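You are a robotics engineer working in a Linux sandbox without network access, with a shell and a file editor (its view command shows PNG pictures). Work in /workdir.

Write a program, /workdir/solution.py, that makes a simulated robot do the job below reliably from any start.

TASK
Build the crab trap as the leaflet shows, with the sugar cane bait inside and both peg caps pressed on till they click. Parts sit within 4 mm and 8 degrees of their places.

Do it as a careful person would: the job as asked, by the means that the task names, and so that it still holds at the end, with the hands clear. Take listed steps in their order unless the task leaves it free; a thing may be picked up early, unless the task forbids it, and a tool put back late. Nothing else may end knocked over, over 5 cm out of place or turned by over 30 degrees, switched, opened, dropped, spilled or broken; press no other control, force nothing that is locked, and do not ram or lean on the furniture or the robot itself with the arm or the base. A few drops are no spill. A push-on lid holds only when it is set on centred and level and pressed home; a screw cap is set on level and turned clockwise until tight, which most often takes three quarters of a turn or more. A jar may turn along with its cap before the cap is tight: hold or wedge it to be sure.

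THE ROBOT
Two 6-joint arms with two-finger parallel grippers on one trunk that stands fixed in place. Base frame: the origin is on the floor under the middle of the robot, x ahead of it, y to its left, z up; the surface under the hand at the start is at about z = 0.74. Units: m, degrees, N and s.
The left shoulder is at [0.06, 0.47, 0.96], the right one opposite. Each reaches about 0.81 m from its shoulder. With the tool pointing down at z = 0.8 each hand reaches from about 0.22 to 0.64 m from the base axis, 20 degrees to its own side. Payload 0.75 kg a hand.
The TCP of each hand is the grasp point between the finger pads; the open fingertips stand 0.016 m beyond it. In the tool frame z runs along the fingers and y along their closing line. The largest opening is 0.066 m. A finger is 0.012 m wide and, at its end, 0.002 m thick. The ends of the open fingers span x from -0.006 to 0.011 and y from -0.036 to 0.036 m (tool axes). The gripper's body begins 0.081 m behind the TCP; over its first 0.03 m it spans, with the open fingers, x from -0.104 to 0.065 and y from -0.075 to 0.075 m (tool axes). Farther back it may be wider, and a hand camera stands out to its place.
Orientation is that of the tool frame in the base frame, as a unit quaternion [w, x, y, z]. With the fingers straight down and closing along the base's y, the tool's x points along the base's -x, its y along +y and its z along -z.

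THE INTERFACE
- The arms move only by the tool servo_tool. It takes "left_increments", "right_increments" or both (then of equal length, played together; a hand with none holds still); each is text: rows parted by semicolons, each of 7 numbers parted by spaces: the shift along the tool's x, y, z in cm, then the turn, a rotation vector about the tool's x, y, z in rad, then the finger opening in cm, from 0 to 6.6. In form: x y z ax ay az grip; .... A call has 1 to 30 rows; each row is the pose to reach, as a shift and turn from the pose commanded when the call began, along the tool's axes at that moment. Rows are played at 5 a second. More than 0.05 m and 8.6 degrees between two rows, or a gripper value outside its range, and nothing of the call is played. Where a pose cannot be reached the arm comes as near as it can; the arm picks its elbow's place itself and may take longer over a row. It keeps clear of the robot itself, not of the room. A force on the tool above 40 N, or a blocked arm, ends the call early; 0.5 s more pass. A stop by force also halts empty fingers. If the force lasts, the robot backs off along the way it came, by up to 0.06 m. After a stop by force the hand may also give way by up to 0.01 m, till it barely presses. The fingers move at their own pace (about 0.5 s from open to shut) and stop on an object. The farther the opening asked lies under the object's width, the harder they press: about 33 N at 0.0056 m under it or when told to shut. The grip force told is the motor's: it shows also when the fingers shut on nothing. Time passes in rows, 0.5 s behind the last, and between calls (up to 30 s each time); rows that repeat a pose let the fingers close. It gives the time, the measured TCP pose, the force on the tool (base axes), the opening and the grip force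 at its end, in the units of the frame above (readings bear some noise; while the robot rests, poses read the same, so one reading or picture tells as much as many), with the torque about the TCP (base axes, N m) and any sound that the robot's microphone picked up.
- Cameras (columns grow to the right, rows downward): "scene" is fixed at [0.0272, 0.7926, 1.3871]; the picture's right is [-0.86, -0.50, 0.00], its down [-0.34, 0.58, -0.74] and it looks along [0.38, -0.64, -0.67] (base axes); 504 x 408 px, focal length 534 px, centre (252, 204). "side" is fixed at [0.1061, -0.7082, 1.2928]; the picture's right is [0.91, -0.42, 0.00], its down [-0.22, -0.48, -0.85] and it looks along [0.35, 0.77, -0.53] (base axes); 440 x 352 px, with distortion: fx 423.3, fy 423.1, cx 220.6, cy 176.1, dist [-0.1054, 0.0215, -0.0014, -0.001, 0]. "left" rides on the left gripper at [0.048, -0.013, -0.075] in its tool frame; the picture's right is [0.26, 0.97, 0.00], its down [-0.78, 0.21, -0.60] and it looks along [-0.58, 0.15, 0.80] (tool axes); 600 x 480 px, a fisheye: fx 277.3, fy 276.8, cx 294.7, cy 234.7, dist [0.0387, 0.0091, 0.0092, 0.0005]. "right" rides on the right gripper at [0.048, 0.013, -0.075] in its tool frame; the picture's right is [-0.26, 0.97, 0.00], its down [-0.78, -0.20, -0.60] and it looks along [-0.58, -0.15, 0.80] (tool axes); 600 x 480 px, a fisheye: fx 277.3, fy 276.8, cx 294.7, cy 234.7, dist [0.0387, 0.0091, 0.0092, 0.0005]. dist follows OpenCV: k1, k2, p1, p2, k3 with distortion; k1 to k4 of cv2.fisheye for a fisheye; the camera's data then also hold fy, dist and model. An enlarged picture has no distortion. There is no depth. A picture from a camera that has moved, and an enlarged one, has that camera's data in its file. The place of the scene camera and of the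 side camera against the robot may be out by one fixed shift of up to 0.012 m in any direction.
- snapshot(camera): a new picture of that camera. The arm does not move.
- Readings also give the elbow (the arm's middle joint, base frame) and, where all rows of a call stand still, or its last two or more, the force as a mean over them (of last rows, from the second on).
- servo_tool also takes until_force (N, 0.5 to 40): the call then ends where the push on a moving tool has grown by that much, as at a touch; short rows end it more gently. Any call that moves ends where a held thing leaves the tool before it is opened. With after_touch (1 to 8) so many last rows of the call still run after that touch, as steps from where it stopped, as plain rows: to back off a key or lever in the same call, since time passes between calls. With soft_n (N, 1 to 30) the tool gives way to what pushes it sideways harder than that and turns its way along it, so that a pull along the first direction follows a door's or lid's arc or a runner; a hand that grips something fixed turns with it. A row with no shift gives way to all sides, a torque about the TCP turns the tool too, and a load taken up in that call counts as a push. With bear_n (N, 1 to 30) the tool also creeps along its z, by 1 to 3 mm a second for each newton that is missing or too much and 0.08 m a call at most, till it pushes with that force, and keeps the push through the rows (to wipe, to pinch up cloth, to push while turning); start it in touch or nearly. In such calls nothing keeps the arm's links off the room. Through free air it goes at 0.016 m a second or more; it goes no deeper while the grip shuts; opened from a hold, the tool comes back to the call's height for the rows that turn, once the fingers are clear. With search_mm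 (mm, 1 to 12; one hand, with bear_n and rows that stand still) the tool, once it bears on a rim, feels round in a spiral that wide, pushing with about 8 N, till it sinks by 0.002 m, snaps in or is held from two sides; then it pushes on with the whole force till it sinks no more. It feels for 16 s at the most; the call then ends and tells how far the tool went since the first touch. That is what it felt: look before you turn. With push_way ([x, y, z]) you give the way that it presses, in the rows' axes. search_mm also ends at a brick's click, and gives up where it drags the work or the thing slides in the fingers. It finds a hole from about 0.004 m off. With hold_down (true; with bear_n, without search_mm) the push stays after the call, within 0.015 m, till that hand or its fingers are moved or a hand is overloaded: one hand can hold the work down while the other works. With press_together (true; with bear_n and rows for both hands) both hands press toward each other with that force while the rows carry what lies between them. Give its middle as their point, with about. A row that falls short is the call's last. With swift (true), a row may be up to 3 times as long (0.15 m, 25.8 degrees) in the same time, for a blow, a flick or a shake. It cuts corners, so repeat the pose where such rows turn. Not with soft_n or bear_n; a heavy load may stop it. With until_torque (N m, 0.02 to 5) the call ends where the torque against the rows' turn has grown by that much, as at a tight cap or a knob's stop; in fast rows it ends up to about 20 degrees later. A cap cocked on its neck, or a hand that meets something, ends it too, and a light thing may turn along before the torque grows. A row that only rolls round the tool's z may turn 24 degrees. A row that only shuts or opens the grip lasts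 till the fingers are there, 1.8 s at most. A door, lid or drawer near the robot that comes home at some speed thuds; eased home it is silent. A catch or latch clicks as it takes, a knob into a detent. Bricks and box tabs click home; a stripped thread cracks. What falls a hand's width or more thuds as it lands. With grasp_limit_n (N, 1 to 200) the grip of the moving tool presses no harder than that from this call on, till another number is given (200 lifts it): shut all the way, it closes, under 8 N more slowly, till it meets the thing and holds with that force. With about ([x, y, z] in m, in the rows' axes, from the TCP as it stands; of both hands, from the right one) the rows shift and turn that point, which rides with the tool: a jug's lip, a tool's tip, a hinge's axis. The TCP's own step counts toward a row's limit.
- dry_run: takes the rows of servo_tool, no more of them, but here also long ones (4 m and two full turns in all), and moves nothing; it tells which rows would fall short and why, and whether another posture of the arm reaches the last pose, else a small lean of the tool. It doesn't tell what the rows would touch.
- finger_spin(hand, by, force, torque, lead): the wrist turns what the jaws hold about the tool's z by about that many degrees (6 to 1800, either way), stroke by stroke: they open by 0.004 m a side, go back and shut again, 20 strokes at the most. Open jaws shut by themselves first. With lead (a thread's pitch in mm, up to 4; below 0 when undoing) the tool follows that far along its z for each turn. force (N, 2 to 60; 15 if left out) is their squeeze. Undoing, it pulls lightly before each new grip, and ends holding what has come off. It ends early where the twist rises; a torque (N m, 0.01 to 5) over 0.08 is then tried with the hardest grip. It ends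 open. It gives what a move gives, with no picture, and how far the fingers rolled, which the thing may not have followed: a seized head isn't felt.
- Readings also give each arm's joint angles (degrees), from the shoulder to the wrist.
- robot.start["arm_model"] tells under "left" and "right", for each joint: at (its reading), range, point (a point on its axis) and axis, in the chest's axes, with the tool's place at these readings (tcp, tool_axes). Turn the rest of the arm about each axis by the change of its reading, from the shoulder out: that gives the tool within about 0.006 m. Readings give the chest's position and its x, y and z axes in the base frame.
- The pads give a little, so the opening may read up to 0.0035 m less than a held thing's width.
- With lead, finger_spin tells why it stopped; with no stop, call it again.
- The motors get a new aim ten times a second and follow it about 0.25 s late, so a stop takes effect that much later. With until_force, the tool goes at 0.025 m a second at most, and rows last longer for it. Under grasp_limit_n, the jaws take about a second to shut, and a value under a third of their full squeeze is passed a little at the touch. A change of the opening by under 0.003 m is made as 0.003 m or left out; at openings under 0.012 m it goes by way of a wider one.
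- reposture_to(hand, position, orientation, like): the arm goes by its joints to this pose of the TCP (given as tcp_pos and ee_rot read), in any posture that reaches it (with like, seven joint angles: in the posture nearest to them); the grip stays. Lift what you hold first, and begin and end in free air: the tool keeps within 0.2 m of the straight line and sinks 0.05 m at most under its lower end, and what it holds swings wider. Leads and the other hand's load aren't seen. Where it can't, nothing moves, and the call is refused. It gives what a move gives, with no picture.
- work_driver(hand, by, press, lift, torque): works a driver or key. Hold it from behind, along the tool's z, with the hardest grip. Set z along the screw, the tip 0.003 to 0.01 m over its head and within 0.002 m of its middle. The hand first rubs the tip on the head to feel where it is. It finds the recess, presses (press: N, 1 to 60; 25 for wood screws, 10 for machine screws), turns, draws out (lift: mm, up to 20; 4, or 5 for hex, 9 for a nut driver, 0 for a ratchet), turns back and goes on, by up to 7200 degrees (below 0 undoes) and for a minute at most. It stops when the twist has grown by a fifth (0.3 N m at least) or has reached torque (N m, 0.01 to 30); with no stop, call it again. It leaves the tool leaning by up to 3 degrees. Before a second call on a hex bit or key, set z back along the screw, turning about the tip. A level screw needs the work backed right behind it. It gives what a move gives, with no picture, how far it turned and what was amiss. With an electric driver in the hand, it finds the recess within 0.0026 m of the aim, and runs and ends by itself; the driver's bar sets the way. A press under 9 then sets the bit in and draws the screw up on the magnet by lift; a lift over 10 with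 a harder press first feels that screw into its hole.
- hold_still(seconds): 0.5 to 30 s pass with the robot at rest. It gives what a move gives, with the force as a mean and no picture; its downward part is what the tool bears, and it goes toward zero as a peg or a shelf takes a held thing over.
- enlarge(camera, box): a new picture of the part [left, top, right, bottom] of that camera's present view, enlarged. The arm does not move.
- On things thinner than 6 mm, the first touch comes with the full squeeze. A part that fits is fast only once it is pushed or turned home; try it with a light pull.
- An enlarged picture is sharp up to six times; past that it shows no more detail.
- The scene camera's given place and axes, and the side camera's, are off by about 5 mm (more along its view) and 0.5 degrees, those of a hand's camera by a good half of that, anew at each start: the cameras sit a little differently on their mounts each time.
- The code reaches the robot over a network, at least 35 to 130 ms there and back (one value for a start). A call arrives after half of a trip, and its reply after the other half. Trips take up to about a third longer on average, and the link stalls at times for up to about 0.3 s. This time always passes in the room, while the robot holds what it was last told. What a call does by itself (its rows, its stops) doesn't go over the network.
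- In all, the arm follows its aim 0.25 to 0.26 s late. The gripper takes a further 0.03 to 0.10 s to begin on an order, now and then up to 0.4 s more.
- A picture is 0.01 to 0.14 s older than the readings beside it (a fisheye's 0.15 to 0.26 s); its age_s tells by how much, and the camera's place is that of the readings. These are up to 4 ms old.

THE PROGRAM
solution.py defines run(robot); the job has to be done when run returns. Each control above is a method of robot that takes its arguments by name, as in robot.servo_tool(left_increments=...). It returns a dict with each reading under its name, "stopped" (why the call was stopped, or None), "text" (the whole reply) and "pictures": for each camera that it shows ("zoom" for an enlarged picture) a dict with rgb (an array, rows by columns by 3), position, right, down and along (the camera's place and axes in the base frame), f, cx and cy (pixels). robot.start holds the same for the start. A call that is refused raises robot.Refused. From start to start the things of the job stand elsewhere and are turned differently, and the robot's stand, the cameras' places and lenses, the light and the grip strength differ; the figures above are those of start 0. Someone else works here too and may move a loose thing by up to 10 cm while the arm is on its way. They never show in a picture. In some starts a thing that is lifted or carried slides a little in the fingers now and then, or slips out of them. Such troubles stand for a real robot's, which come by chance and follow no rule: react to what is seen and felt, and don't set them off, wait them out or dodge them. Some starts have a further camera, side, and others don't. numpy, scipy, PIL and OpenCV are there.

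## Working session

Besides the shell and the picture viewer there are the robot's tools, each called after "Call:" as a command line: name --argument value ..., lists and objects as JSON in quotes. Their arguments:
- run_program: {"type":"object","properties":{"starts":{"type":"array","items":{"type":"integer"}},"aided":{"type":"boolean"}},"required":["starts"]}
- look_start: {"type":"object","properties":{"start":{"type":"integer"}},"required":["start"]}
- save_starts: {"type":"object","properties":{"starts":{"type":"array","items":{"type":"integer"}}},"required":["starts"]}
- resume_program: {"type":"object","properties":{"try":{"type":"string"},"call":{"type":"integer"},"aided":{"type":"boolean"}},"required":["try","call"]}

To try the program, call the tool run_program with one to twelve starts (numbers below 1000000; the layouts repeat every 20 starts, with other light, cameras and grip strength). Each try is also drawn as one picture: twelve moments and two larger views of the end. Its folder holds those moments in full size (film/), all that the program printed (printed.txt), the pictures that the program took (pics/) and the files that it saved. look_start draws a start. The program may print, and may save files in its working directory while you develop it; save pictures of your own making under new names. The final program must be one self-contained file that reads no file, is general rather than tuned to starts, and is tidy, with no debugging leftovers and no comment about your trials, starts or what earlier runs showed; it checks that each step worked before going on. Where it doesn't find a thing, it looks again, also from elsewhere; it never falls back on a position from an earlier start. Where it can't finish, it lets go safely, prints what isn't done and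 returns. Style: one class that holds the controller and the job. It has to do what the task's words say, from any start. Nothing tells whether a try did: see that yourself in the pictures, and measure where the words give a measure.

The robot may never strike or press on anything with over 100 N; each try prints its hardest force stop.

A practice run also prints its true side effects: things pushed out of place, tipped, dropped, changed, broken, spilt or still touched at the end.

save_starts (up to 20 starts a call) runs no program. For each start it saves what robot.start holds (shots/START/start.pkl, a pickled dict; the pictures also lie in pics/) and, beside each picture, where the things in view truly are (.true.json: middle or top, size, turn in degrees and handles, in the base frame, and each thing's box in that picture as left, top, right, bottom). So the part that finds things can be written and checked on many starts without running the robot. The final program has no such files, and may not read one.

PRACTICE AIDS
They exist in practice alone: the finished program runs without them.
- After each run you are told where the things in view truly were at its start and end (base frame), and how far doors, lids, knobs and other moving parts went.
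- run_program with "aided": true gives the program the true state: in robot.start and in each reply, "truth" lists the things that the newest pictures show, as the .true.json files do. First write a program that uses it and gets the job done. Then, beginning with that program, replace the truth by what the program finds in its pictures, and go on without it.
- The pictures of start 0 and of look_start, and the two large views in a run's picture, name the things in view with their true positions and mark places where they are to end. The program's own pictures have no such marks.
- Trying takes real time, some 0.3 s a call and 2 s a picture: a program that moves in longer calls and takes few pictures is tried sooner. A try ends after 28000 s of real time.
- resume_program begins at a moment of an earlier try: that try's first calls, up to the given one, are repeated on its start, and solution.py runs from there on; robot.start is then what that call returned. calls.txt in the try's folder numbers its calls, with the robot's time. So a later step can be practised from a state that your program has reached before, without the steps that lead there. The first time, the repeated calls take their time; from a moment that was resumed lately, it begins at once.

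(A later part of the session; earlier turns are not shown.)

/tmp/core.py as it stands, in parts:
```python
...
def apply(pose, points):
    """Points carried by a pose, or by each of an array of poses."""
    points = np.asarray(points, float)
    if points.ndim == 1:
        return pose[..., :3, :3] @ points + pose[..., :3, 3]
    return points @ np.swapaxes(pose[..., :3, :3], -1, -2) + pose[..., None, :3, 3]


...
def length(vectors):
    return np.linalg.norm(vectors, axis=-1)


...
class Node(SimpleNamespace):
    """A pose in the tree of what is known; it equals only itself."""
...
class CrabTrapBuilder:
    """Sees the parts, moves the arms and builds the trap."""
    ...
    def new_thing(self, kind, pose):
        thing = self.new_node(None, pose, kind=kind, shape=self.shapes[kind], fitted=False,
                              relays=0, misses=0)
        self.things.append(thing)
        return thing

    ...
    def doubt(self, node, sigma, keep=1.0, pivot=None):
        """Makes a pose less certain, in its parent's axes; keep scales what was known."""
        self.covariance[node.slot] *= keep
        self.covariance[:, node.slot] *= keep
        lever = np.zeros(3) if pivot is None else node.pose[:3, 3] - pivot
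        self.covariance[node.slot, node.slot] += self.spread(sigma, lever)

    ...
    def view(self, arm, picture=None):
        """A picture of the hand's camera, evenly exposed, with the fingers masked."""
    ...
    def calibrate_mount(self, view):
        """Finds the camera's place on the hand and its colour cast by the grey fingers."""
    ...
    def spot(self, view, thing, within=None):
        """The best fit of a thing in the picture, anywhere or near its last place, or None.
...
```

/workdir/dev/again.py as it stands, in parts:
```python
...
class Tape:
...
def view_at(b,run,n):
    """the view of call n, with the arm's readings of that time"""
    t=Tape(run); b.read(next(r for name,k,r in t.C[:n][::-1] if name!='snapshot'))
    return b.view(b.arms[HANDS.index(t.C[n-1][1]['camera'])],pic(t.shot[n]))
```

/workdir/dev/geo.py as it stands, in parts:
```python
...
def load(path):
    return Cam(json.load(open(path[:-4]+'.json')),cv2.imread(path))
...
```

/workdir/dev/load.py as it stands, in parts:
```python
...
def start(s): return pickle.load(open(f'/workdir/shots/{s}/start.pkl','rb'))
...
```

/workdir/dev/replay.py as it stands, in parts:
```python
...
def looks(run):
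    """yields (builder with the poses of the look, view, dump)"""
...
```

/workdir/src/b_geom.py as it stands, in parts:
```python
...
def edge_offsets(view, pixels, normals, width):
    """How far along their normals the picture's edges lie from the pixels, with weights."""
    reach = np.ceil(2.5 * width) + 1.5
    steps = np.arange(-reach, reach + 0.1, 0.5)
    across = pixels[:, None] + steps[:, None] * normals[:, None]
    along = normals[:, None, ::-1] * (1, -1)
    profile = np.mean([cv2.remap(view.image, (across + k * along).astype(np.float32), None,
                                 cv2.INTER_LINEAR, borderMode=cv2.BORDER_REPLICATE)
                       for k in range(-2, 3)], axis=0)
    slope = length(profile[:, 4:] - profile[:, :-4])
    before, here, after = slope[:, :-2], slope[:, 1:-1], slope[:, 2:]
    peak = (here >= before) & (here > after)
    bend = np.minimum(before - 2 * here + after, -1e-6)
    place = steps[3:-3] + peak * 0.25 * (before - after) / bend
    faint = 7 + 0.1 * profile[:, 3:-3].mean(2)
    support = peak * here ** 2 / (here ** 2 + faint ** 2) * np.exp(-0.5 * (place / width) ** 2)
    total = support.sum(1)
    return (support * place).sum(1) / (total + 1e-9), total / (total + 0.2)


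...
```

View /tmp/m.jpg

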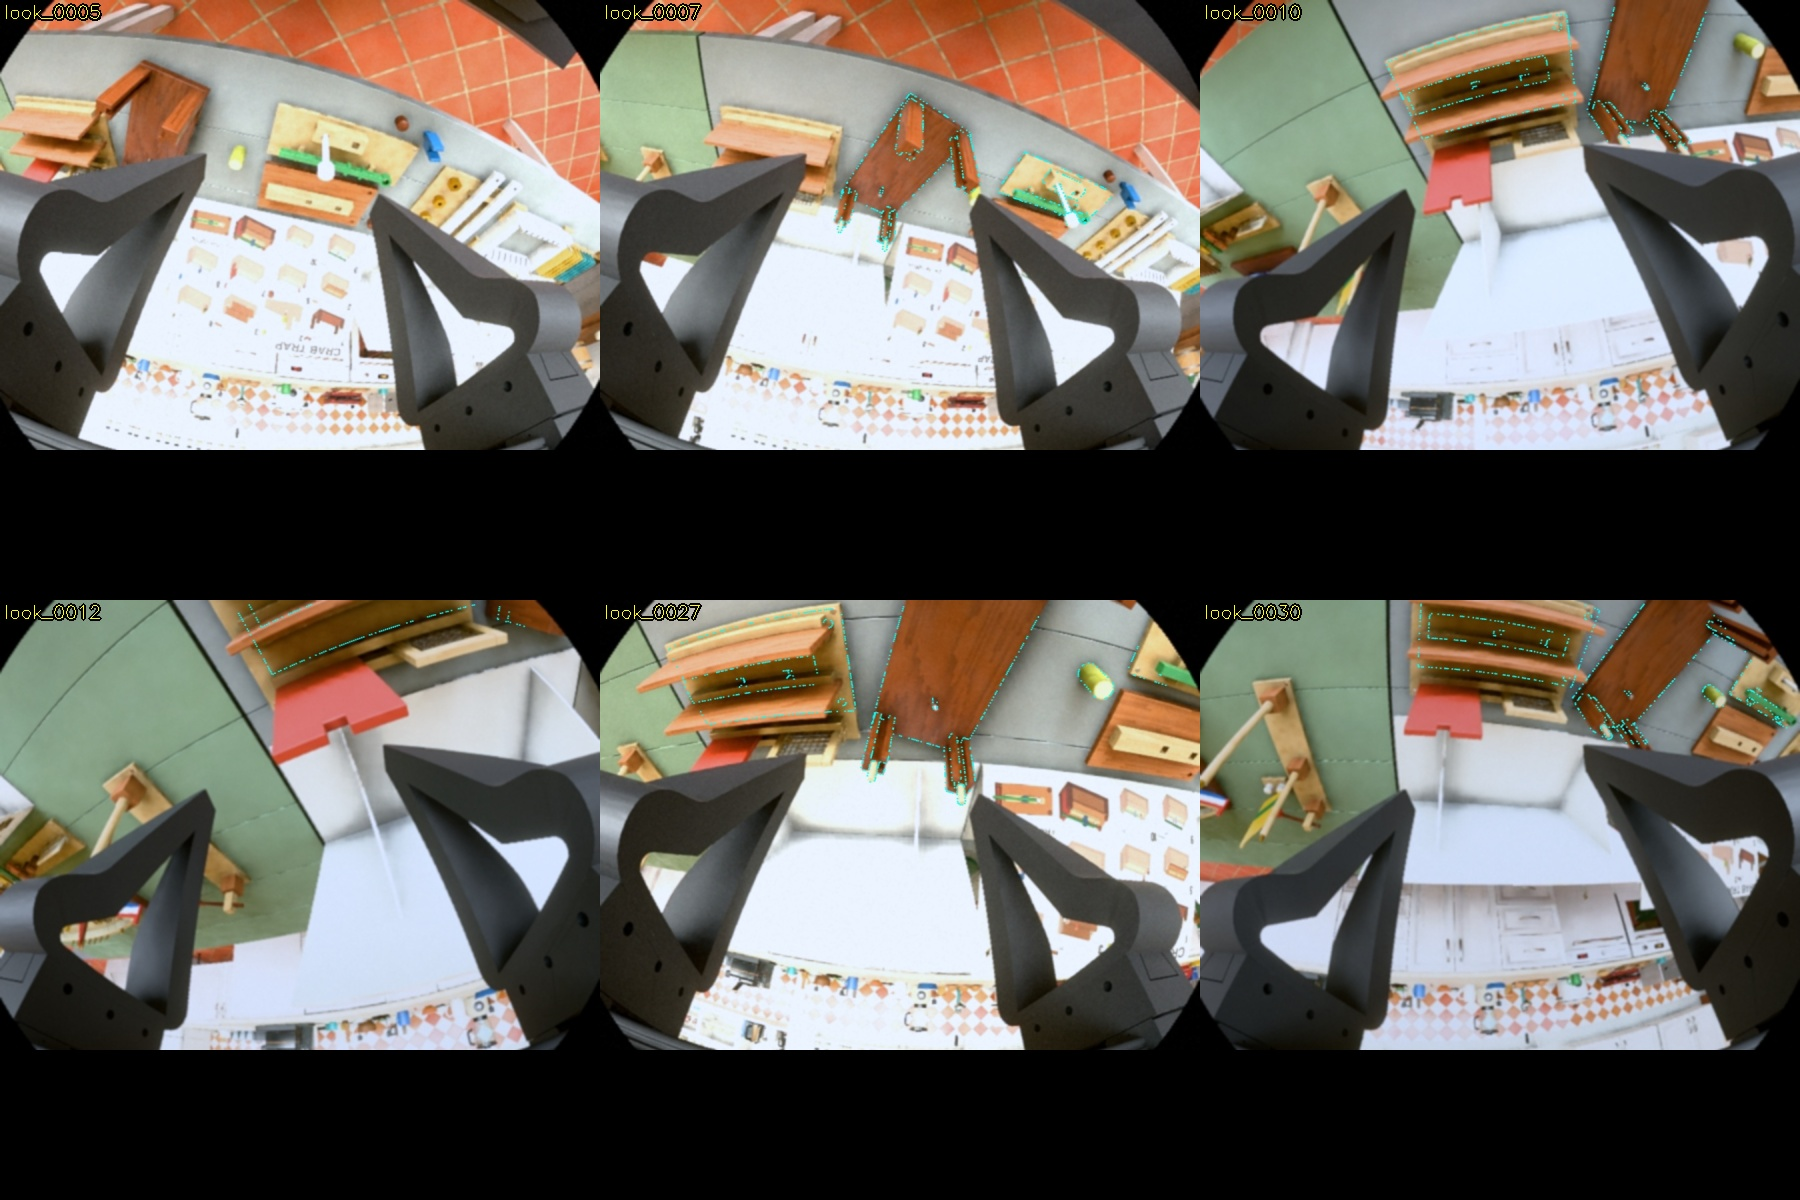

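```bash
cd /workdir; cat dev/again.py dev/load.py; cat dev/t_spot.py; ls dev; cat src/a_head.py | sed -n 1,345p
```

```text
"""Replays a recorded run offline: again(run) gives a builder whose robot answers from the record."""
from load import *
class End(Exception): pass
class Tape:
    class Refused(Exception): pass
    def __init__(s,run,upto=10**9):
        s.d=d=f'/workdir/runs/{run}'; s.C=pickle.load(open(d+'/calls.pkl','rb')); s.n=0; s.upto=upto
        k=int(run.split('start')[1])
        s.files=sorted((f for f in glob.glob(d+'/pics/*.png') if f.endswith(('left.png','right.png')) and '/000_' not in f),key=lambda f:int(f.split('/')[-1].split('_')[0]))
        s.shot={i+1:f for i,f in zip([i for i,c in enumerate(s.C) if c[0]=='snapshot'],s.files)}
        try: s.start=pickle.load(open(d+'/start.pkl','rb'))
        except OSError: s.start=dict(s.C[0][2])
        s.start['pictures']={h:pic(f'{d}/pics/000_{h}.png') for h in HANDS}
    def __getattr__(s,name):
        def call(**kw):
            if s.n>=min(s.upto,len(s.C)): raise End()
            n,k,r=s.C[s.n]; s.n+=1
            if n!=name: raise End('diverged at %d'%s.n)
            if n=='snapshot': r={**r,'pictures':{k['camera']:pic(s.shot[s.n])}}
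            return r
        return call
def view_at(b,run,n):
    """the view of call n, with the arm's readings of that time"""
    t=Tape(run); b.read(next(r for name,k,r in t.C[:n][::-1] if name!='snapshot'))
    return b.view(b.arms[HANDS.index(t.C[n-1][1]['camera'])],pic(t.shot[n]))
import sys,types,glob
sys.path.insert(0,'/workdir/dev')
import numpy as np, cv2, pickle, json, time
np.set_printoptions(suppress=True,linewidth=180,precision=2)
src=''.join(open(f).read() for f in sorted(glob.glob('/workdir/src/[a-y]_*.py')))
open('/tmp/core.py','w').write(src); sys.path.insert(0,'/tmp')
from core import *
import core
from truth import layout,tpose,KIND
from mont import mont
def pic(f):
    d=json.load(open(f[:-4]+'.json')); d={k:np.array(v) if isinstance(v,list) else v for k,v in d.items()}; d['rgb']=cv2.imread(f)[...,::-1].copy(); return d
def start(s): return pickle.load(open(f'/workdir/shots/{s}/start.pkl','rb'))
def draw(b,view,z=1):
    im=cv2.resize(np.clip(view.image*1.2,0,255).astype(np.uint8)[...,::-1],None,fx=z,fy=z,interpolation=cv2.INTER_CUBIC)
    for t in b.things:
        P=b.outline(view,[t],b.where(t))[0]
        for u in project(view,apply(inverse(b.where(view.arm.camera)),P)): cv2.circle(im,tuple((((u+.5)*z-.5)*16).astype(int)),int(9*z**.5),(255,255,0),-1,cv2.LINE_AA,4)
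    return im
def thaw(f):
    d,kw=pickle.load(open(f,'rb')); b=CrabTrapBuilder.__new__(CrabTrapBuilder); vars(b).update(d); [vars(a).setdefault('setbacks',[]) for a in b.arms]; return b,kw
"""t_spot.py TAG : spots every kind in every recorded survey view, with the things before it in KIT known."""
import os; os.environ['OMP_NUM_THREADS']=os.environ['OPENBLAS_NUM_THREADS']='1'
from again import *
from multiprocessing import Pool
cv2.setNumThreads(1)
def runs():
    out={}
    for d in sorted(glob.glob('/workdir/runs/0[2-9]*_start*')):
        r=d.split('/')[-1]
        if r>='024' and glob.glob(d+'/step_*.pkl') and os.path.exists(d+'/start.pkl') and not r.startswith(('029','030')): out[r.split('start')[1]]=r
    return list(out.values())+['031_start113','032_start113']
def one(run):
    d='/workdir/runs/'+run; res=[]
    try:
        t=Tape(run)
        if run.endswith('113'):
            b=CrabTrapBuilder(t)
            for arm in b.arms: b.calibrate_mount(b.view(arm,t.start['pictures'][arm.hand]))
            D={x['n']:x for x in pickle.load(open('/workdir/runs/031_start113/looks.pkl','rb'))}
            for k,T,_ in D[51]['things']:
                if k not in PLATES: b.doubt(b.new_thing(k,T),(2,2,.05,.02,.02,1))
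            last=200
        else:
            f=sorted(glob.glob(d+'/step_*.pkl'))[0]; b,_=thaw(f); last=int(f[-8:-4]); b.shapes={k:build_shape(**s) for k,s in SHAPES.items()}
        full=list(b.things)
        for x in full: x.shape=b.shapes[x.kind]
        C0=b.covariance.copy()
        for n in [n for n in sorted(t.shot) if n<=last][:(12 if run.endswith('113') else 6)]:
            b.covariance=C0.copy(); v=view_at(b,run,n)
            for a in b.arms: b.covariance[a.slot,a.slot]+=np.diag(np.radians((.3,.3,.3,.5,.5,.5))**2)
            for i,kind in enumerate(KIT):
                if KIT[:i].count(kind) or kind not in KINDS or not any(x.kind==kind for x in full): continue
                b.things=[x for x in full if KIT.index(x.kind)<i]; b.inspected=[]; b.hints={}; b.random=np.random.default_rng(0)
                shape=b.shapes['stocked rack' if kind=='rack' else kind]; got=[]
                b.note=lambda tag,*a: got.append(a[2][0]) if tag=='spot' else None
                ok=b.spot(v,Node(kind=kind,shape=shape))
                right=stance=False; merit=count=0
                if got:
                    g=got[0]; merit,count=g.merit,g.count
                    x=min((x for x in full if x.kind==kind),key=lambda x:length(apply(g.place,shape.middle)-apply(x.pose,shape.middle)))
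                    right=length(apply(g.place,shape.middle)-apply(x.pose,shape.middle))<28
                    stance=bool(lies(g.place))==bool(lies(x.pose))
                res.append((run,n,kind,bool(ok),bool(right),stance,merit,count))
    except Exception as e:
        import traceback; print(run,traceback.format_exc()[-300:])
    return res
KINDS=sys.argv[2].split(',') if len(sys.argv)>2 else KIT
if __name__=='__main__':
    t0=time.time(); R=runs()
    with Pool(2) as p: res=sum(p.map(one,R,1),[])
    pickle.dump(res,open('/tmp/spot_%s.pkl'%sys.argv[1],'wb'))
    print(len(R),'runs %.0fs'%(time.time()-t0))
    for k in dict.fromkeys(KINDS):
        r=[x for x in res if x[2]==k]
        never=[run for run in R if any(x[0]==run for x in r) and not any(x[0]==run and x[3] and x[4] for x in r)]
        print('%-7s hits %3d (stance wrong %d) near-miss %3d false %2d'%(k,sum(x[3] and x[4] for x in r),sum(x[3] and x[4] and not x[5] for x in r),sum(x[4] and not x[3] for x in r),sum(x[3] and not x[4] for x in r)),
              '113:',sum(x[3] and x[4] for x in r if x[0].endswith('113')),'never',[n[-6:] for n in never],'F',[(x[0][-5:],x[1],round(x[6],2)) for x in r if x[3] and not x[4]][:6])
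L.sh
again.py
basic.py
basic2.py
c0.py
cad.py
calls.py
data6.py
ed.py
errs.py
final.py
finger.pkl
finger0.py
finger1.py
fit6.pkl
fit6.py
fr2.py
fric.py
geo.py
harness.py
jl.py
kin.py
kp.py
load.py
m1.py
m10.py
m11.py
m2.py
m3.py
m4.py
m5.py
m6.py
m7.py
m8.py
m9.py
mk.sh
mont.py
p.sh
parts.py
reach.py
replay.py
s.sh
showlog.py
smoke.py
sum.py
survey.py
t_bait.py
t_base.py
t_bevel.py
t_body.py
t_crease.py
t_crop.py
t_find.py
t_find.sh
t_hit.py
t_hole.py
t_near.py
t_paint.py
t_plan.py
t_plan.sh
t_replay.py
t_spot.py
t_stiff.py
t_track.py
t_wb.py
tmp.pkl
truth.py
world.py
"""Builds the crab trap with two arms, guided by the hand cameras.

Lengths are in mm and angles in degrees unless said otherwise. Poses are 4x4
matrices. Every thing has a measured shape whose edges are fitted to the
pictures; one Kalman filter holds the things' poses together with the errors of
the arms' joints and camera mounts.
"""
import contextlib
import itertools
from types import SimpleNamespace

import cv2
import numpy as np
from scipy.sparse import csr_matrix
from scipy.sparse.csgraph import dijkstra
from scipy.spatial.transform import Rotation

HANDS = ("left", "right")
TABLE = 740.0
DOWN = np.diag([-1.0, 1.0, -1.0, 1.0])


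def shift(x=0.0, y=0.0, z=0.0):
    """Pure translation."""
    pose = np.eye(4)
    pose[:3, 3] = x, y, z
    return pose


def turn(axis, angle):
    """Rotation about the x, y or z axis; an array of angles gives an array of poses."""
    angle = np.radians(angle)
    i, j = {"x": (1, 2), "y": (2, 0), "z": (0, 1)}[axis]
    pose = np.tile(np.eye(4), np.shape(angle) + (1, 1))
    pose[..., i, i] = pose[..., j, j] = np.cos(angle)
    pose[..., j, i] = np.sin(angle)
    pose[..., i, j] = -np.sin(angle)
    return pose


def inverse(pose):
    return np.linalg.inv(pose)


def apply(pose, points):
    """Points carried by a pose, or by each of an array of poses."""
    points = np.asarray(points, float)
    if points.ndim == 1:
        return pose[..., :3, :3] @ points + pose[..., :3, 3]
    return points @ np.swapaxes(pose[..., :3, :3], -1, -2) + pose[..., None, :3, 3]


def twisted(pose, twist):
    """The pose shifted by twist[:3] and turned about its origin by twist[3:] (rad)."""
    result = pose.copy()
    result[:3, :3] = Rotation.from_rotvec(twist[3:]).as_matrix() @ pose[:3, :3]
    result[:3, 3] += twist[:3]
    return result


def difference(goal, pose):
    """The twist that takes pose to goal."""
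    rotation = Rotation.from_matrix(goal[:3, :3] @ pose[:3, :3].T)
    return np.r_[goal[:3, 3] - pose[:3, 3], rotation.as_rotvec()]


def heading(pose):
    return np.degrees(np.arctan2(pose[1, 0], pose[0, 0]))


def level(pose, height):
    """The pose stood upright at this height."""
    return shift(*pose[:2, 3], height) @ turn("z", heading(pose))


def lies(pose):
    return pose[..., 2, 2] < 0.5


def length(vectors):
    return np.linalg.norm(vectors, axis=-1)


def unit(vectors):
    return vectors / (length(vectors)[..., None] + 1e-12)


def both_sides(boxes):
    """The boxes and their mirror images in y."""
    return [box for x0, x1, y0, y1, z0, z1 in boxes
            for box in ((x0, x1, y0, y1, z0, z1), (x0, x1, -y1, -y0, z0, z1))]


def holed_bar(x0, x1, half_width, z0, z1, holes):
    """Boxes of a bar along x with square holes, each given as (x, half its width)."""
    boxes = []
    for x, half in holes:
        boxes.append((x0, x - half, -half_width, half_width, z0, z1))
        boxes += both_sides([(x - half, x + half, half, half_width, z0, z1)])
        x0 = x + half
    return boxes + [(x0, x1, -half_width, half_width, z0, z1)]


def grooved_posts(end, top):
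    """Boxes of the frame's two posts at its +x or -x end."""
    plan = ((107.7, 124.4, 42.6, 59.2), (100.5, 107.7, 51.9, 59.2),
            (117.1, 124.4, 35.4, 42.6), (100.5, 107.7, 35.4, 42.6))
    return both_sides([(*sorted((end * x0, end * x1)), y0, y1, 15, top)
                       for x0, x1, y0, y1 in plan])


# Shapes stand on z = 0. Boxes are (x0, x1, y0, y1, z0, z1), turned pieces are
# (x, y, profile of (radius, z)) and the rims of round holes (x, y, radius, z).
PEGS = ((-112.4, 47.2), (-112.4, -47.2))
SHAPES = {
    "frame": dict(
        paint="dark wood",
        boxes=[(-125, 125, -60, 60, 0, 15)] + grooved_posts(1, 132) + grooved_posts(-1, 91.2),
        turned=[(x, y, ((4, 91.2), (4, 112.8), (3.2, 114))) for x, y in PEGS]
        + [(-62, 0, ((2.3, 15), (2.3, 35)))]),
    "bait": dict(paint="cane", turned=[(0, 0, ((12, 0), (12, 40)))]),
    "board": dict(paint="wood", bevel=1.2, boxes=[(-106.5, 106.5, -4, 4, 0, 75)]),
    "grille": dict(
        paint="pale wood", bevel=0.6,
        boxes=[(-30.7, 30.7, -4, 4, 0, 12.5), (-30.7, 30.7, -4, 4, 62.5, 75),
               (-41.5, -30.7, -4, 4, 0, 75), (30.7, 41.5, -4, 4, 0, 75)]),
    "roof": dict(
        paint="wood", trim="pale wood",
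        boxes=[(-111.5, 111.5, -60, 60, 0, 9.6)]
        + holed_bar(-76.5, 98.6, 14, 9.6, 26, ((-48.5, 6.4), (13.5, 5.9))),
        holes=[(-99, y, 4.7, 9.6) for _, y in PEGS]),
    "cap": dict(
        paint="dark wood", turned=[(0, 0, ((10.4, 0), (10.4, 16.5), (7.5, 18.8), (0.5, 20)))]),
    "door": dict(
        paint="red", bevel=0.6,
        boxes=[(-41.5, 41.5, -4, 4, 0, 126), (-41.5, -7.3, -4, 4, 126, 140),
               (7.3, 41.5, -4, 4, 126, 140)]),
    "rest": dict(
        paint="blue",
        boxes=[(-5.4, 5.4, -5.4, 5.4, 0, 20), (-8.8, 8.8, -14, 14, 20, 45.3)]
        + both_sides([(-8.8, 8.8, 7.1, 14, 45.3, 63)])),
    "lever": dict(
        paint="green", bevel=0.3,
        boxes=[(-84, 104.5, -6, 6, 0, 12), (-47.3, -41.9, -11, 11, 0, 12),
               (-20.1, -14.7, -11, 11, 0, 12)],
        turned=[(-93, 0, ((11.4, 0), (11.4, 12)))],
        holes=[(-93, 0, 6.2, 12)]),
    "stick": dict(
        paint="white",
        turned=[(0, 0, ((4.6, 0), (4.6, 100))), (0, 0, ((11.1, 100), (11.1, 115.5), (8, 119)))]),
    "tray": dict(
        paint="pale wood",
        boxes=[(-168, 82, -22, 78, 0, 8), (22, 32, 41, 73, 8, 18), (-108, -98, 41, 73, 8, 18)]
        + holed_bar(-68, 17, 14, 8, 32, ((-51.4, 6.2), (0, 5.3)))),
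    "rack": dict(
        paint="pale wood", bevel=0.7,
        boxes=[(-115, 115, -85, 85, 0, 8), (-100, 100, 4.6, 14.7, 8, 25.5),
               (-100, 100, -14.7, -4.6, 8, 25.5)]
        + both_sides([(-100, 100, 47.3, 57.4, 8, 25.5), (-100, 100, 66.6, 76.7, 8, 25.5)])),
}
SHAPES["hand"] = dict(
    paint="white",
    boxes=[(-15, 15, -36, 36, -25, 16), (-27, 27, -60, 60, -72, -25), (-35, 68, -78, 78, -105, -72),
           (-114, -35, -31, 31, -145, -95), (-45, 35, -36, 36, -236, -105)])
SHAPES["stocked rack"] = dict(
    paint="pale wood", trim="wood", bevel=1.0,
    boxes=SHAPES["rack"]["boxes"][:1] + [(-106.5, 106.5, y - 4, y + 4, 8, 83) for y in (-62, 0)])
ROUND = ("bait", "cap", "stick")
SMALL = ("bait", "cap", "rest")
PLATES = ("board", "grille", "door")
STANDS = ("tray", "rack")
RACK_SLOTS = (-62, 0, 62)
# The turns about its own upright that leave a part looking the same.
ALIKE = {**dict.fromkeys(SHAPES, (0,)), **dict.fromkeys(PLATES + ("rest",), (0, 180)),
         **dict.fromkeys(ROUND, range(0, 360, 15))}

# The leaflet's steps, and each part's seats in the frame.
STEPS = ("bait", "board", "board", "grille", "roof", "cap", "cap", "door", "rest", "lever", "stick")
KIT = ("tray", "frame", "roof", "rack", "board", "board", "door", "grille", "lever", "stick",
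       "rest", "bait", "cap", "cap")
SEATS = {
    "bait": [shift(-62, 0, 15.5)],
    "board": [shift(0, y, 15) for _, y in PEGS],
    "grille": [shift(-112.4, 0, 15) @ turn("z", 90)],
    "roof": [shift(-13.4, 0, 91.2)],
    "cap": [shift(x, y, 100.8) for x, y in PEGS],
    "door": [shift(112.4, 0, 15) @ turn("z", 90)],
    "rest": [shift(0, 0, 97.2)],
    "lever": [shift(31, 0, 142.5)],
    "stick": [shift(-62, 0, 55)],
}


def new_gate(rim, sways, x=0.0, pivot=None, host=None):
    """A narrow place on a part's way in, in the frame or in a host that is fitted to it.

    The part meets it with its point at x, at the height rim above the seat. It is felt for by
    these sways, which turn the part about its point at pivot where that is already held.
    """
    return SimpleNamespace(rim=rim, sways=sways, x=x, pivot=pivot, host=host)


def zigzag(across, along):
    """Sways to and fro across a slot, which grow and spread out along it."""
    swing = (-1) ** np.arange(16) * np.linspace(1, 1.5, 16)
    spread = np.repeat((0, 0, 0.5, -0.5, 1, -1, 0.7, -0.7), 2)
    return np.outer(swing, across) + np.outer(spread, along)


def star(radius):
    """Sways that pass near the middle from all sides."""
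    angle = np.radians(np.arange(18) * 160)
    return np.c_[np.cos(angle), np.sin(angle)] * np.linspace(0.4, 1, 18)[:, None] * radius


GATES = {
    "bait": [new_gate(22, star(4))],
    "board": [new_gate(117, zigzag((0, 3), (0, 0)), 106.5),
              new_gate(76.2, zigzag((0, 3), (0, 0)), -106.5, pivot=106.5)],
    "grille": [new_gate(99, zigzag((0, 1), (0, 1))), new_gate(76.2, zigzag((3, 0), (0, 1.5)))],
    "roof": [new_gate(22.8, star(4.5), -99)],
    "cap": [new_gate(13.2, star(4))],
    "door": [new_gate(117, zigzag((3, 0), (0, 2)))],
    "rest": [new_gate(20, star(4), host="roof")],
    "lever": [new_gate(17.7, zigzag((0, 2), (1.5, 0)), -31, host="rest"),
              new_gate(12.5, zigzag((0, 2.5), (0, 0)), 81.4, pivot=-31)],
    "stick": [new_gate(99.5, star(0), host="lever"), new_gate(62.2, star(1.5), host="roof")],
}
# These parts have play in their seats, which adds up unless each is set to the middle of its own.
CENTRED, MIDDLE = ("roof", "rest", "lever", "stick"), new_gate(0, ())
# The gates on a part's way back to where it stood: into the rack, the tray's hole or onto a top.
OPEN_GATE = new_gate(5, ())
HOME_GATES = {"stick": new_gate(24, star(2)),
              **dict.fromkeys(PLATES, new_gate(17.5, zigzag((0, 3), (0, 0))))}
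# Shifts along the frame on the way in, as (heights, shifts): they keep a part's end off the posts.
DETOURS = {"board": ((60, 70, 99, 108), (0, 1.5, 1.5, -2.5)), "roof": ((32, 40), (0, -4))}

# How a part is gripped: its width between the pads and the places (x, y, z) of the grip.
GRIPS = {
    "frame": (24, [(x, y, z) for x, z in ((112.4, 116), (-112.4, 75)) for _, y in PEGS]),
    "bait": (24, [(0, 0, 30)]),
    "board": (8, [(x, 0, 58) for x in (-62, -45, -25, 0, 25, 45, 62)]),
    "grille": (8, [(x, 0, 65) for x in (-30, -15, 0, 15, 30)]),
    "roof": (28, [(0, 0, 20.5)]),
    "cap": (21, [(0, 0, 12.5)]),
    "door": (8, [(x, 0, z) for x in (-25, 0, 25) for z in (114, 100)]),
    "rest": (28, [(0, 0, 46)]),
    "lever": (12, [(8, 0, 11), (8, 0, 12.5), (25, 0, 11), (25, 0, 12.5), (45, 0, 14)]),
    "stick": (22, [(0, 0, 110)]),
}
# Where there is no other way, the hand may lean over a pad to take a part.
LEANS = {**dict.fromkeys(("grille", "door"), range(-24, 25, 8)),
         **dict.fromkeys(("rest", "lever"), range(-20, 21, 4))}
APPROACH = 19  # The fingers open this much wider than what they are to take.
PAD = np.array([3.0, 0.0, 8.0])
CAMERA = np.array([48.0, 0.0, -75.0])

# The hand as balls (x, y, z, radius) in tool axes; a finger's y counts from its pad.
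FINGER_BALLS = np.array([
    (0.5, 2, 13, 3), (6, 2, 13, 3), (-2, 5, 2, 5), (7, 5, 2, 5), (-4, 9, -12, 8), (7, 9, -12, 8),
    (-9, 13, -30, 10), (9, 13, -30, 10), (-17, 16, -50, 11), (0, 16, -50, 11), (17, 16, -50, 11),
    (-12, 16, -68, 10), (10, 16, -68, 10)])
BODY_BALLS = np.array(
    [(x, y, -88, 16) for x in (-18, 10) for y in (-62, -31, 0, 31, 62)]
    + [(x, y, z, r) for x, z, r in ((55, -84, 13), (-94, -116, 20), (-72, -124, 20))
       for y in (-11, 11)]
    + [(35, 0, -90, 12), (-8, 0, -125, 36), (-5, 0, -165, 34), (0, 0, -200, 36)])

# What to keep off, in the tray's axes: the leaflets on their stands at the back of the bench,
# each a slab from (y, z) to (y, z) between two x, and the neighbours' work at both ends.
LEAFLETS = (((243, 0), (435, 265), -190, 230), ((245, 265), (437, 0), 234, 660),
            ((260, 0), (295, 195), 277, 610), ((245, 265), (437, 0), -620, -194),
            ((260, 0), (295, 195), -570, -230))
NEIGHBOURS = ((-700, -240, -12, 205, 0, 36), (-700, -310, -35, 250, 0, 70),
              (760, 1200, -100, 400, 0, 250), (234, 660, 243, 440, 0, 4))
OVERHANG = 25
BENCH = (-350, 690, -105 - OVERHANG, 243)
MAP_CELL = 2.0
SPOT_SPINS = range(0, 360, 30)
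# Looks at the bench, as (x, y, distance, tilt) in the tray's axes. Until the tray is seen they
# are aimed at the bench in front of the left arm.
LOOKOUTS = ((-30, 60, 440, 15), (230, 60, 440, 15), (490, 130, 400, 15), (-150, 0, 380, 0),
            (100, 0, 380, 0), (350, 0, 380, 0), (-130, 150, 340, 10), (120, 150, 340, 10),
            (350, 150, 340, 10), (560, 60, 360, 10), (280, 100, 400, 35), (0, 60, 400, 35))
FIRST_GLANCE = shift(320, 280, TABLE) @ turn("z", -90)
PLATFORM = SimpleNamespace(boxes=np.array([(-300, 172, -900, 900, 0, 833)]), cylinders=())
ROBOT_BOXES = np.vstack([PLATFORM.boxes, both_sides(
    [(0, 160, 432, 508, 0, 894), (0, 145, 405, 535, 0, 894), (0, 125, 405, 535, 0, 1000)])])
ROBOT_GUARD = 7  # The arms keep this far off these by themselves, going by their readings.
LINK_BOX = np.array([(-40, 75, -45, 45, -30, 330)])
TABLE_BOX = (172, 2000, -2000, 2000, 0, TABLE)

JOINT_RANGE = np.array([(-175, 175), (-104, 70), (2, 178), (-175, 175), (-105, 126), (-175, 175)])
SHOULDERS = {"left": np.array([60.0, 470.0, 960.0]), "right": np.array([60.0, -470.0, 960.0])}
JOINT_STIFFNESS = np.array([300, 300, 300, 60, 60, 60])  # N m / rad
UPPER_ARM, FOREARM, WRIST_TO_TCP = (60.0, 0.0, 300.0), 300.0, 199.7


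def joint_frames(hand, q):
    """Frames of the six joints and of the tool for joint angles q[..., 6]."""
    q = np.moveaxis(np.asarray(q, float), -1, 0)
    links = (shift(*SHOULDERS[hand]), shift(), shift(*UPPER_ARM),
             shift(z=FOREARM), shift(), shift())
    frames = [np.eye(4)]
    for link, axis, angle in zip(links, "zyyzyz", q):
        frames.append(frames[-1] @ link @ turn(axis, angle))
    return frames[1:] + [frames[-1] @ shift(z=WRIST_TO_TCP)]


def tool_pose(hand, q):
    return joint_frames(hand, q)[-1]


def jacobian(hand, q, point):
    """How a point on the tool shifts and turns with each joint."""
    frames = np.array(joint_frames(hand, q))
    axes = frames[range(6), :3, (2, 1, 1, 2, 1, 2)]
    return np.c_[np.cross(axes, point - frames[:6, :3, 3]), axes].T


def joint_angles(hand, pose):
    """Elbow-up joint angles for tool poses, NaN where there are none."""
    x, y, z = np.moveaxis(apply(pose, (0, 0, -WRIST_TO_TCP)) - SHOULDERS[hand], -1, 0)
    upper, crank = np.hypot(UPPER_ARM[0], UPPER_ARM[2]), np.arctan2(UPPER_ARM[0], UPPER_ARM[2])
    cosine = (x * x + y * y + z * z - upper ** 2 - FOREARM ** 2) / (2 * upper * FOREARM)
    bend = np.arccos(np.where(abs(cosine) < 1, cosine, np.nan))
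    lean = np.arctan2(np.hypot(x, y), z) - np.arctan2(FOREARM * np.sin(bend),
                                                      upper + FOREARM * np.cos(bend))
    waist, shoulder, elbow = np.degrees([np.arctan2(y, x), lean - crank, bend + crank])
    wrist = np.swapaxes(turn("z", waist) @ turn("y", shoulder + elbow), -1, -2) @ pose
    roll, pitch, spin = np.degrees([np.arctan2(wrist[..., 1, 2], wrist[..., 0, 2]),
                                    np.arccos(np.clip(wrist[..., 2, 2], -1, 1)),
                                    np.arctan2(wrist[..., 2, 1], -wrist[..., 2, 0])])
    return np.stack([waist, shoulder, elbow, roll, pitch, spin], -1)


def within_limits(q, margin):
    return ((q > JOINT_RANGE[:, 0] + margin) & (q < JOINT_RANGE[:, 1] - margin)).all(-1)


def reachable(q):
    """Whether joint angles keep clear of the limits, a straight elbow and a straight wrist."""
    return within_limits(q, 8) & (q[..., 2] > 27) & (q[..., 4] > 15) & (abs(q[..., 3]) < 80)
```

```bash
cd /workdir; cat > dev/t_rival.py <<'EOF'
import os; os.environ['OMP_NUM_THREADS']=os.environ['OPENBLAS_NUM_THREADS']='1'
from again import *
from multiprocessing import Pool
cv2.setNumThreads(1)
def runs():
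    out={}
    for d in sorted(glob.glob('/workdir/runs/0[2-9]*_start*')):
        r=d.split('/')[-1]
        if r>='024' and os.path.exists(d+'/looks.pkl') and glob.glob(d+'/step_*.pkl') and os.path.exists(d+'/start.pkl') and not r.startswith(('029','030')): out[r.split('start')[1]]=r
    return list(out.values())
def one(run):
    d='/workdir/runs/'+run; res=[]
    try:
        t=Tape(run); b=CrabTrapBuilder(t)
        for arm in b.arms: b.calibrate_mount(b.view(arm,t.start['pictures'][arm.hand]))
        last=int(sorted(glob.glob(d+'/step_*.pkl'))[0][-8:-4])
        D=[x for x in pickle.load(open(d+'/looks.pkl','rb')) if x['n']<=last][-1]
        for k,T,_ in D['things']:
            if k in('tray','frame'): b.doubt(b.new_thing(k,T),(4,4,.05,.02,.02,1))
        true={k:apply(T,b.shapes[k].middle) for k,T,_ in D['things']}
        for n in [n for n in sorted(t.shot) if n<=last][:5]:
            v=view_at(b,run,n); row=[]
            for kind in ('roof','rack'):
                b.inspected=[]; b.hints={}
                shape=b.shapes['stocked rack' if kind=='rack' else kind]; got=[]
                b.note=lambda tag,*a: got.append(a[2][0]) if tag=='spot' else None
                ok=b.spot(v,Node(kind=kind,shape=shape))
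                if got:
                    g=got[0]; m=apply(g.place,shape.middle); at=min(('roof','rack'),key=lambda k:length((true[k]-m)[:2]))
                    if length((true[at]-m)[:2])>70: at='else'
                    row.append((kind,bool(ok),at,round(g.merit,2),g.count,round(g.edges,2),round(g.colour,2)))
            res.append((run,n,row))
    except Exception as e:
        import traceback; print(run,traceback.format_exc()[-300:])
    return res
if __name__=='__main__':
    t0=time.time(); R=runs()
    with Pool(2) as p: res=sum(p.map(one,R,1),[])
    pickle.dump(res,open('/tmp/rival.pkl','wb')); print(len(R),'%.0fs'%(time.time()-t0))
    for run,n,row in res:
        if any(k!=at and m>.68 for k,ok,at,m,*_ in row): print(run,n,row)
    for k in('roof','rack'):
        m=[x[3] for _,_,row in res for x in row if x[0]==k and x[2]==k]; print(k,len(m),np.percentile(m,[5,25,50,75]))
EOF
cd dev; timeout 560 python3 t_rival.py 2>&1 | sed 's/np.float64//g; s/np.float32//g; s/np.int64//g'
```

```text
47 251s
028_start106 10 [('roof', False, 'rack', (0.75), (300), (0.53), (0.84)), ('rack', False, 'rack', (0.7), (383), (0.54), (0.71))]
028_start81 5 [('roof', True, 'roof', (1.05), (179), (0.8), (1.0)), ('rack', False, 'roof', (0.69), (232), (0.62), (0.3))]
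028_start81 10 [('roof', True, 'rack', (0.86), (297), (0.65), (0.83)), ('rack', True, 'rack', (0.89), (409), (0.67), (0.81))]
028_start82 10 [('roof', True, 'rack', (0.85), (299), (0.63), (0.84)), ('rack', True, 'rack', (0.88), (415), (0.68), (0.79))]
028_start88 10 [('roof', True, 'rack', (0.78), (308), (0.59), (0.75)), ('rack', True, 'rack', (0.84), (413), (0.63), (0.78))]
028_start90 5 [('roof', True, 'roof', (1.02), (200), (0.8), (1.0)), ('rack', False, 'roof', (0.72), (257), (0.57), (0.48))]
028_start90 10 [('roof', True, 'rack', (0.78), (254), (0.57), (0.86)), ('rack', True, 'rack', (0.85), (390), (0.68), (0.86))]
028_start90 12 [('roof', True, 'rack', (0.77), (278), (0.57), (0.81)), ('rack', True, 'rack', (0.82), (388), (0.65), (0.82))]
028_start91 5 [('roof', True, 'roof', (0.97), (253), (0.73), (1.0)), ('rack', True, 'roof', (0.78), (336), (0.61), (0.57))]
028_start91 10 [('roof', False, 'rack', (0.74), (304), (0.58), (0.74)), ('rack', True, 'rack', (0.83), (400), (0.66), (0.84))]
028_start92 5 [('roof', True, 'roof', (0.96), (243), (0.77), (0.84)), ('rack', True, 'roof', (0.76), (308), (0.64), (0.44))]
028_start92 10 [('roof', False, 'rack', (0.71), (287), (0.5), (0.83)), ('rack', True, 'rack', (0.82), (402), (0.65), (0.78))]
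028_start92 12 [('roof', True, 'rack', (0.78), (209), (0.66), (0.63)), ('rack', True, 'rack', (0.81), (229), (0.72), (0.54))]
028_start93 5 [('roof', True, 'roof', (0.98), (239), (0.74), (1.0)), ('rack', True, 'roof', (0.76), (301), (0.6), (0.54))]
028_start93 10 [('roof', True, 'rack', (0.86), (300), (0.67), (0.8)), ('rack', True, 'rack', (0.84), (399), (0.69), (0.8))]
028_start93 13 [('roof', True, 'roof', (1.0), (228), (0.79), (1.0)), ('rack', False, 'roof', (0.75), (170), (0.67), (0.63))]
028_start95 10 [('roof', False, 'rack', (0.73), (304), (0.56), (0.68)), ('rack', True, 'rack', (0.84), (414), (0.66), (0.7))]
028_start97 10 [('roof', True, 'rack', (0.85), (296), (0.64), (0.8)), ('rack', True, 'rack', (0.86), (411), (0.66), (0.79))]
028_start98 5 [('roof', True, 'roof', (0.94), (200), (0.7), (1.0)), ('rack', True, 'roof', (0.79), (205), (0.7), (0.41))]
028_start98 10 [('roof', True, 'rack', (0.89), (299), (0.67), (0.84)), ('rack', True, 'rack', (0.92), (410), (0.7), (0.82))]
028_start99 5 [('roof', True, 'roof', (0.99), (238), (0.75), (1.0)), ('rack', False, 'roof', (0.72), (308), (0.6), (0.51))]
028_start99 10 [('roof', True, 'rack', (0.85), (305), (0.65), (0.85)), ('rack', True, 'rack', (0.87), (413), (0.68), (0.83))]
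031_start102 5 [('roof', True, 'roof', (0.94), (186), (0.73), (0.88)), ('rack', False, 'else', (0.71), (128), (0.58), (0.7))]
031_start102 10 [('roof', True, 'rack', (0.79), (306), (0.63), (0.7)), ('rack', True, 'rack', (0.89), (414), (0.67), (0.81))]
031_start103 5 [('roof', True, 'roof', (1.01), (230), (0.76), (1.0)), ('rack', True, 'roof', (0.77), (335), (0.64), (0.51))]
031_start103 10 [('roof', True, 'rack', (0.77), (301), (0.58), (0.79)), ('rack', True, 'rack', (0.82), (411), (0.66), (0.73))]
032_start108 10 [('roof', False, 'rack', (0.74), (294), (0.58), (0.78)), ('rack', True, 'rack', (0.91), (409), (0.69), (0.84))]
032_start108 13 [('roof', True, 'else', (0.76), (207), (0.61), (0.58))]
031_start110 5 [('roof', True, 'roof', (1.01), (189), (0.78), (1.0)), ('rack', False, 'roof', (0.71), (258), (0.57), (0.43))]
031_start110 10 [('roof', True, 'rack', (0.81), (269), (0.62), (0.8)), ('rack', True, 'rack', (0.84), (397), (0.67), (0.85))]
031_start110 12 [('roof', True, 'rack', (0.8), (305), (0.64), (0.7)), ('rack', True, 'rack', (0.85), (396), (0.66), (0.83))]
031_start111 5 [('roof', True, 'roof', (0.98), (245), (0.75), (0.97)), ('rack', False, 'roof', (0.72), (337), (0.57), (0.5))]
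032_start120 5 [('roof', True, 'roof', (0.96), (222), (0.73), (1.0)), ('rack', False, 'roof', (0.7), (269), (0.61), (0.31))]
032_start120 10 [('roof', True, 'rack', (0.77), (304), (0.59), (0.8)), ('rack', True, 'rack', (0.85), (417), (0.64), (0.79))]
032_start121 10 [('roof', True, 'rack', (0.76), (292), (0.57), (0.79)), ('rack', True, 'rack', (0.9), (413), (0.68), (0.8))]
032_start121 13 [('roof', False, 'else', (0.69), (151), (0.53), (0.65)), ('rack', True, 'rack', (0.82), (228), (0.66), (0.84))]
032_start124 10 [('roof', True, 'rack', (0.8), (309), (0.65), (0.68)), ('rack', True, 'rack', (0.86), (409), (0.67), (0.81))]
032_start124 13 [('rack', True, 'roof', (0.79), (262), (0.73), (0.22))]
032_start125 5 [('roof', True, 'roof', (1.02), (210), (0.81), (0.99)), ('rack', True, 'roof', (0.76), (297), (0.61), (0.52))]
032_start125 10 [('roof', True, 'rack', (0.88), (301), (0.68), (0.82)), ('rack', True, 'rack', (0.89), (411), (0.68), (0.82))]
033_start126 10 [('roof', True, 'rack', (0.75), (292), (0.53), (0.86)), ('rack', True, 'rack', (0.78), (397), (0.63), (0.68))]
032_start127 10 [('roof', False, 'rack', (0.75), (303), (0.55), (0.81)), ('rack', True, 'rack', (0.84), (412), (0.64), (0.8))]
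032_start129 10 [('roof', True, 'rack', (0.84), (310), (0.63), (0.81)), ('rack', True, 'rack', (0.86), (413), (0.65), (0.82))]
032_start132 5 [('roof', True, 'roof', (1.01), (245), (0.76), (1.0)), ('rack', True, 'roof', (0.79), (251), (0.66), (0.71))]
032_start132 10 [('roof', True, 'rack', (0.83), (295), (0.61), (0.85)), ('rack', True, 'rack', (0.85), (411), (0.67), (0.81))]
032_start132 13 [('roof', False, 'rack', (0.74), (178), (0.59), (0.69)), ('rack', True, 'rack', (0.81), (215), (0.66), (0.87))]
032_start134 10 [('roof', True, 'rack', (0.79), (313), (0.63), (0.62)), ('rack', True, 'rack', (0.88), (416), (0.7), (0.69))]
032_start134 12 [('roof', True, 'rack', (0.79), (167), (0.67), (0.57)), ('rack', True, 'rack', (0.89), (234), (0.7), (0.85))]
033_start135 10 [('roof', True, 'rack', (0.84), (310), (0.64), (0.81)), ('rack', True, 'rack', (0.82), (415), (0.62), (0.77))]
033_start135 13 [('roof', False, 'else', (0.66), (136), (0.56), (0.76)), ('rack', False, 'roof', (0.74), (176), (0.61), (0.6))]
033_start113 5 [('roof', True, 'roof', (0.99), (240), (0.74), (1.0)), ('rack', True, 'roof', (0.76), (304), (0.61), (0.52))]
033_start113 10 [('roof', True, 'rack', (0.8), (305), (0.61), (0.75)), ('rack', True, 'rack', (0.81), (412), (0.63), (0.79))]
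033_start113 13 [('roof', True, 'roof', (0.95), (215), (0.73), (0.95)), ('rack', False, 'else', (0.72), (155), (0.61), (0.57))]
033_start136 5 [('roof', True, 'roof', (0.98), (185), (0.78), (1.0)), ('rack', False, 'roof', (0.73), (168), (0.64), (0.38))]
033_start136 10 [('roof', True, 'rack', (0.79), (303), (0.61), (0.72)), ('rack', True, 'rack', (0.83), (400), (0.68), (0.69))]
033_start137 10 [('roof', True, 'rack', (0.81), (303), (0.63), (0.79)), ('rack', True, 'rack', (0.86), (411), (0.68), (0.73))]
033_start138 10 [('roof', True, 'rack', (0.85), (302), (0.64), (0.82)), ('rack', True, 'rack', (0.94), (413), (0.72), (0.81))]
033_start139 5 [('roof', True, 'roof', (0.98), (238), (0.74), (0.98)), ('rack', False, 'roof', (0.71), (289), (0.56), (0.55))]
033_start139 10 [('roof', True, 'rack', (0.87), (300), (0.66), (0.8)), ('rack', True, 'rack', (0.85), (408), (0.68), (0.75))]
033_start139 12 [('roof', True, 'rack', (0.78), (368), (0.6), (0.7)), ('rack', True, 'rack', (0.82), (498), (0.69), (0.65))]
033_start139 15 [('rack', False, 'roof', (0.69), (201), (0.57), (0.62))]
034_start141 5 [('roof', True, 'roof', (1.04), (174), (0.79), (1.0)), ('rack', False, 'roof', (0.72), (221), (0.66), (0.33))]
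034_start141 10 [('roof', True, 'rack', (0.87), (304), (0.66), (0.85)), ('rack', True, 'rack', (0.87), (410), (0.66), (0.82))]
033_start143 5 [('roof', True, 'roof', (0.99), (236), (0.75), (1.0)), ('rack', True, 'roof', (0.77), (333), (0.65), (0.46))]
033_start143 10 [('roof', True, 'rack', (0.78), (308), (0.58), (0.88)), ('rack', True, 'rack', (0.81), (417), (0.63), (0.83))]
033_start143 15 [('roof', True, 'roof', (0.93), (191), (0.73), (1.0)), ('rack', False, 'roof', (0.74), (301), (0.61), (0.48))]
033_start144 5 [('roof', True, 'roof', (1.04), (187), (0.8), (0.98)), ('rack', False, 'roof', (0.75), (238), (0.61), (0.34))]
033_start144 10 [('roof', True, 'rack', (0.83), (305), (0.64), (0.75)), ('rack', True, 'rack', (0.82), (410), (0.65), (0.75))]
034_start148 10 [('roof', True, 'rack', (0.81), (310), (0.61), (0.77)), ('rack', True, 'rack', (0.85), (412), (0.64), (0.78))]
034_start148 13 [('rack', True, 'roof', (0.77), (187), (0.65), (0.62))]
033_start152 5 [('roof', True, 'roof', (0.98), (241), (0.74), (1.0)), ('rack', False, 'roof', (0.74), (303), (0.61), (0.48))]
033_start152 10 [('roof', True, 'rack', (0.81), (292), (0.6), (0.86)), ('rack', True, 'rack', (0.84), (409), (0.66), (0.83))]
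034_start146 10 [('roof', True, 'rack', (0.77), (293), (0.56), (0.86)), ('rack', True, 'rack', (0.79), (385), (0.61), (0.73))]
034_start147 5 [('roof', True, 'roof', (0.92), (215), (0.69), (0.97)), ('rack', False, 'roof', (0.69), (219), (0.61), (0.36))]
034_start147 10 [('roof', True, 'rack', (0.87), (307), (0.65), (0.83)), ('rack', True, 'rack', (0.85), (413), (0.64), (0.81))]
034_start147 14 [('roof', True, 'rack', (0.79), (199), (0.58), (0.82)), ('rack', True, 'rack', (0.76), (299), (0.59), (0.84))]
034_start149 5 [('roof', True, 'roof', (1.04), (185), (0.8), (1.0)), ('rack', False, 'roof', (0.75), (222), (0.66), (0.32))]
034_start149 10 [('roof', True, 'rack', (0.84), (310), (0.65), (0.79)), ('rack', True, 'rack', (0.9), (415), (0.69), (0.82))]
034_start150 5 [('roof', True, 'roof', (0.95), (235), (0.73), (1.0)), ('rack', False, 'roof', (0.75), (292), (0.6), (0.47))]
034_start151 5 [('roof', True, 'roof', (0.98), (245), (0.74), (1.0)), ('rack', True, 'roof', (0.75), (331), (0.6), (0.51))]
034_start151 10 [('roof', True, 'rack', (0.77), (286), (0.61), (0.7)), ('rack', True, 'rack', (0.82), (405), (0.63), (0.81))]
034_start155 10 [('roof', True, 'rack', (0.84), (312), (0.66), (0.71)), ('rack', True, 'rack', (0.91), (415), (0.69), (0.81))]
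034_start161 5 [('roof', True, 'roof', (1.05), (177), (0.8), (1.0)), ('rack', False, 'roof', (0.76), (226), (0.66), (0.37))]
034_start161 10 [('roof', True, 'rack', (0.87), (307), (0.66), (0.82)), ('rack', True, 'rack', (0.9), (412), (0.69), (0.81))]
034_start161 13 [('roof', False, 'else', (0.69), (140), (0.54), (0.67)), ('rack', True, 'rack', (0.78), (182), (0.65), (0.92))]
034_start166 10 [('roof', False, 'rack', (0.75), (306), (0.53), (0.85)), ('rack', False, 'rack', (0.74), (408), (0.59), (0.6))]
034_start168 10 [('roof', True, 'rack', (0.81), (305), (0.62), (0.75)), ('rack', True, 'rack', (0.88), (414), (0.67), (0.78))]
034_start168 13 [('roof', False, 'else', (0.74), (227), (0.63), (0.47)), ('rack', False, 'roof', (0.74), (196), (0.64), (0.6))]
034_start175 10 [('roof', True, 'rack', (0.87), (304), (0.66), (0.83)), ('rack', True, 'rack', (0.87), (412), (0.65), (0.81))]
034_start175 14 [('roof', False, 'rack', (0.75), (293), (0.56), (0.76))]
roof 121 [0.91 0.95 0.97 1.  ]
rack 142 [0.76 0.81 0.85 0.89]
```

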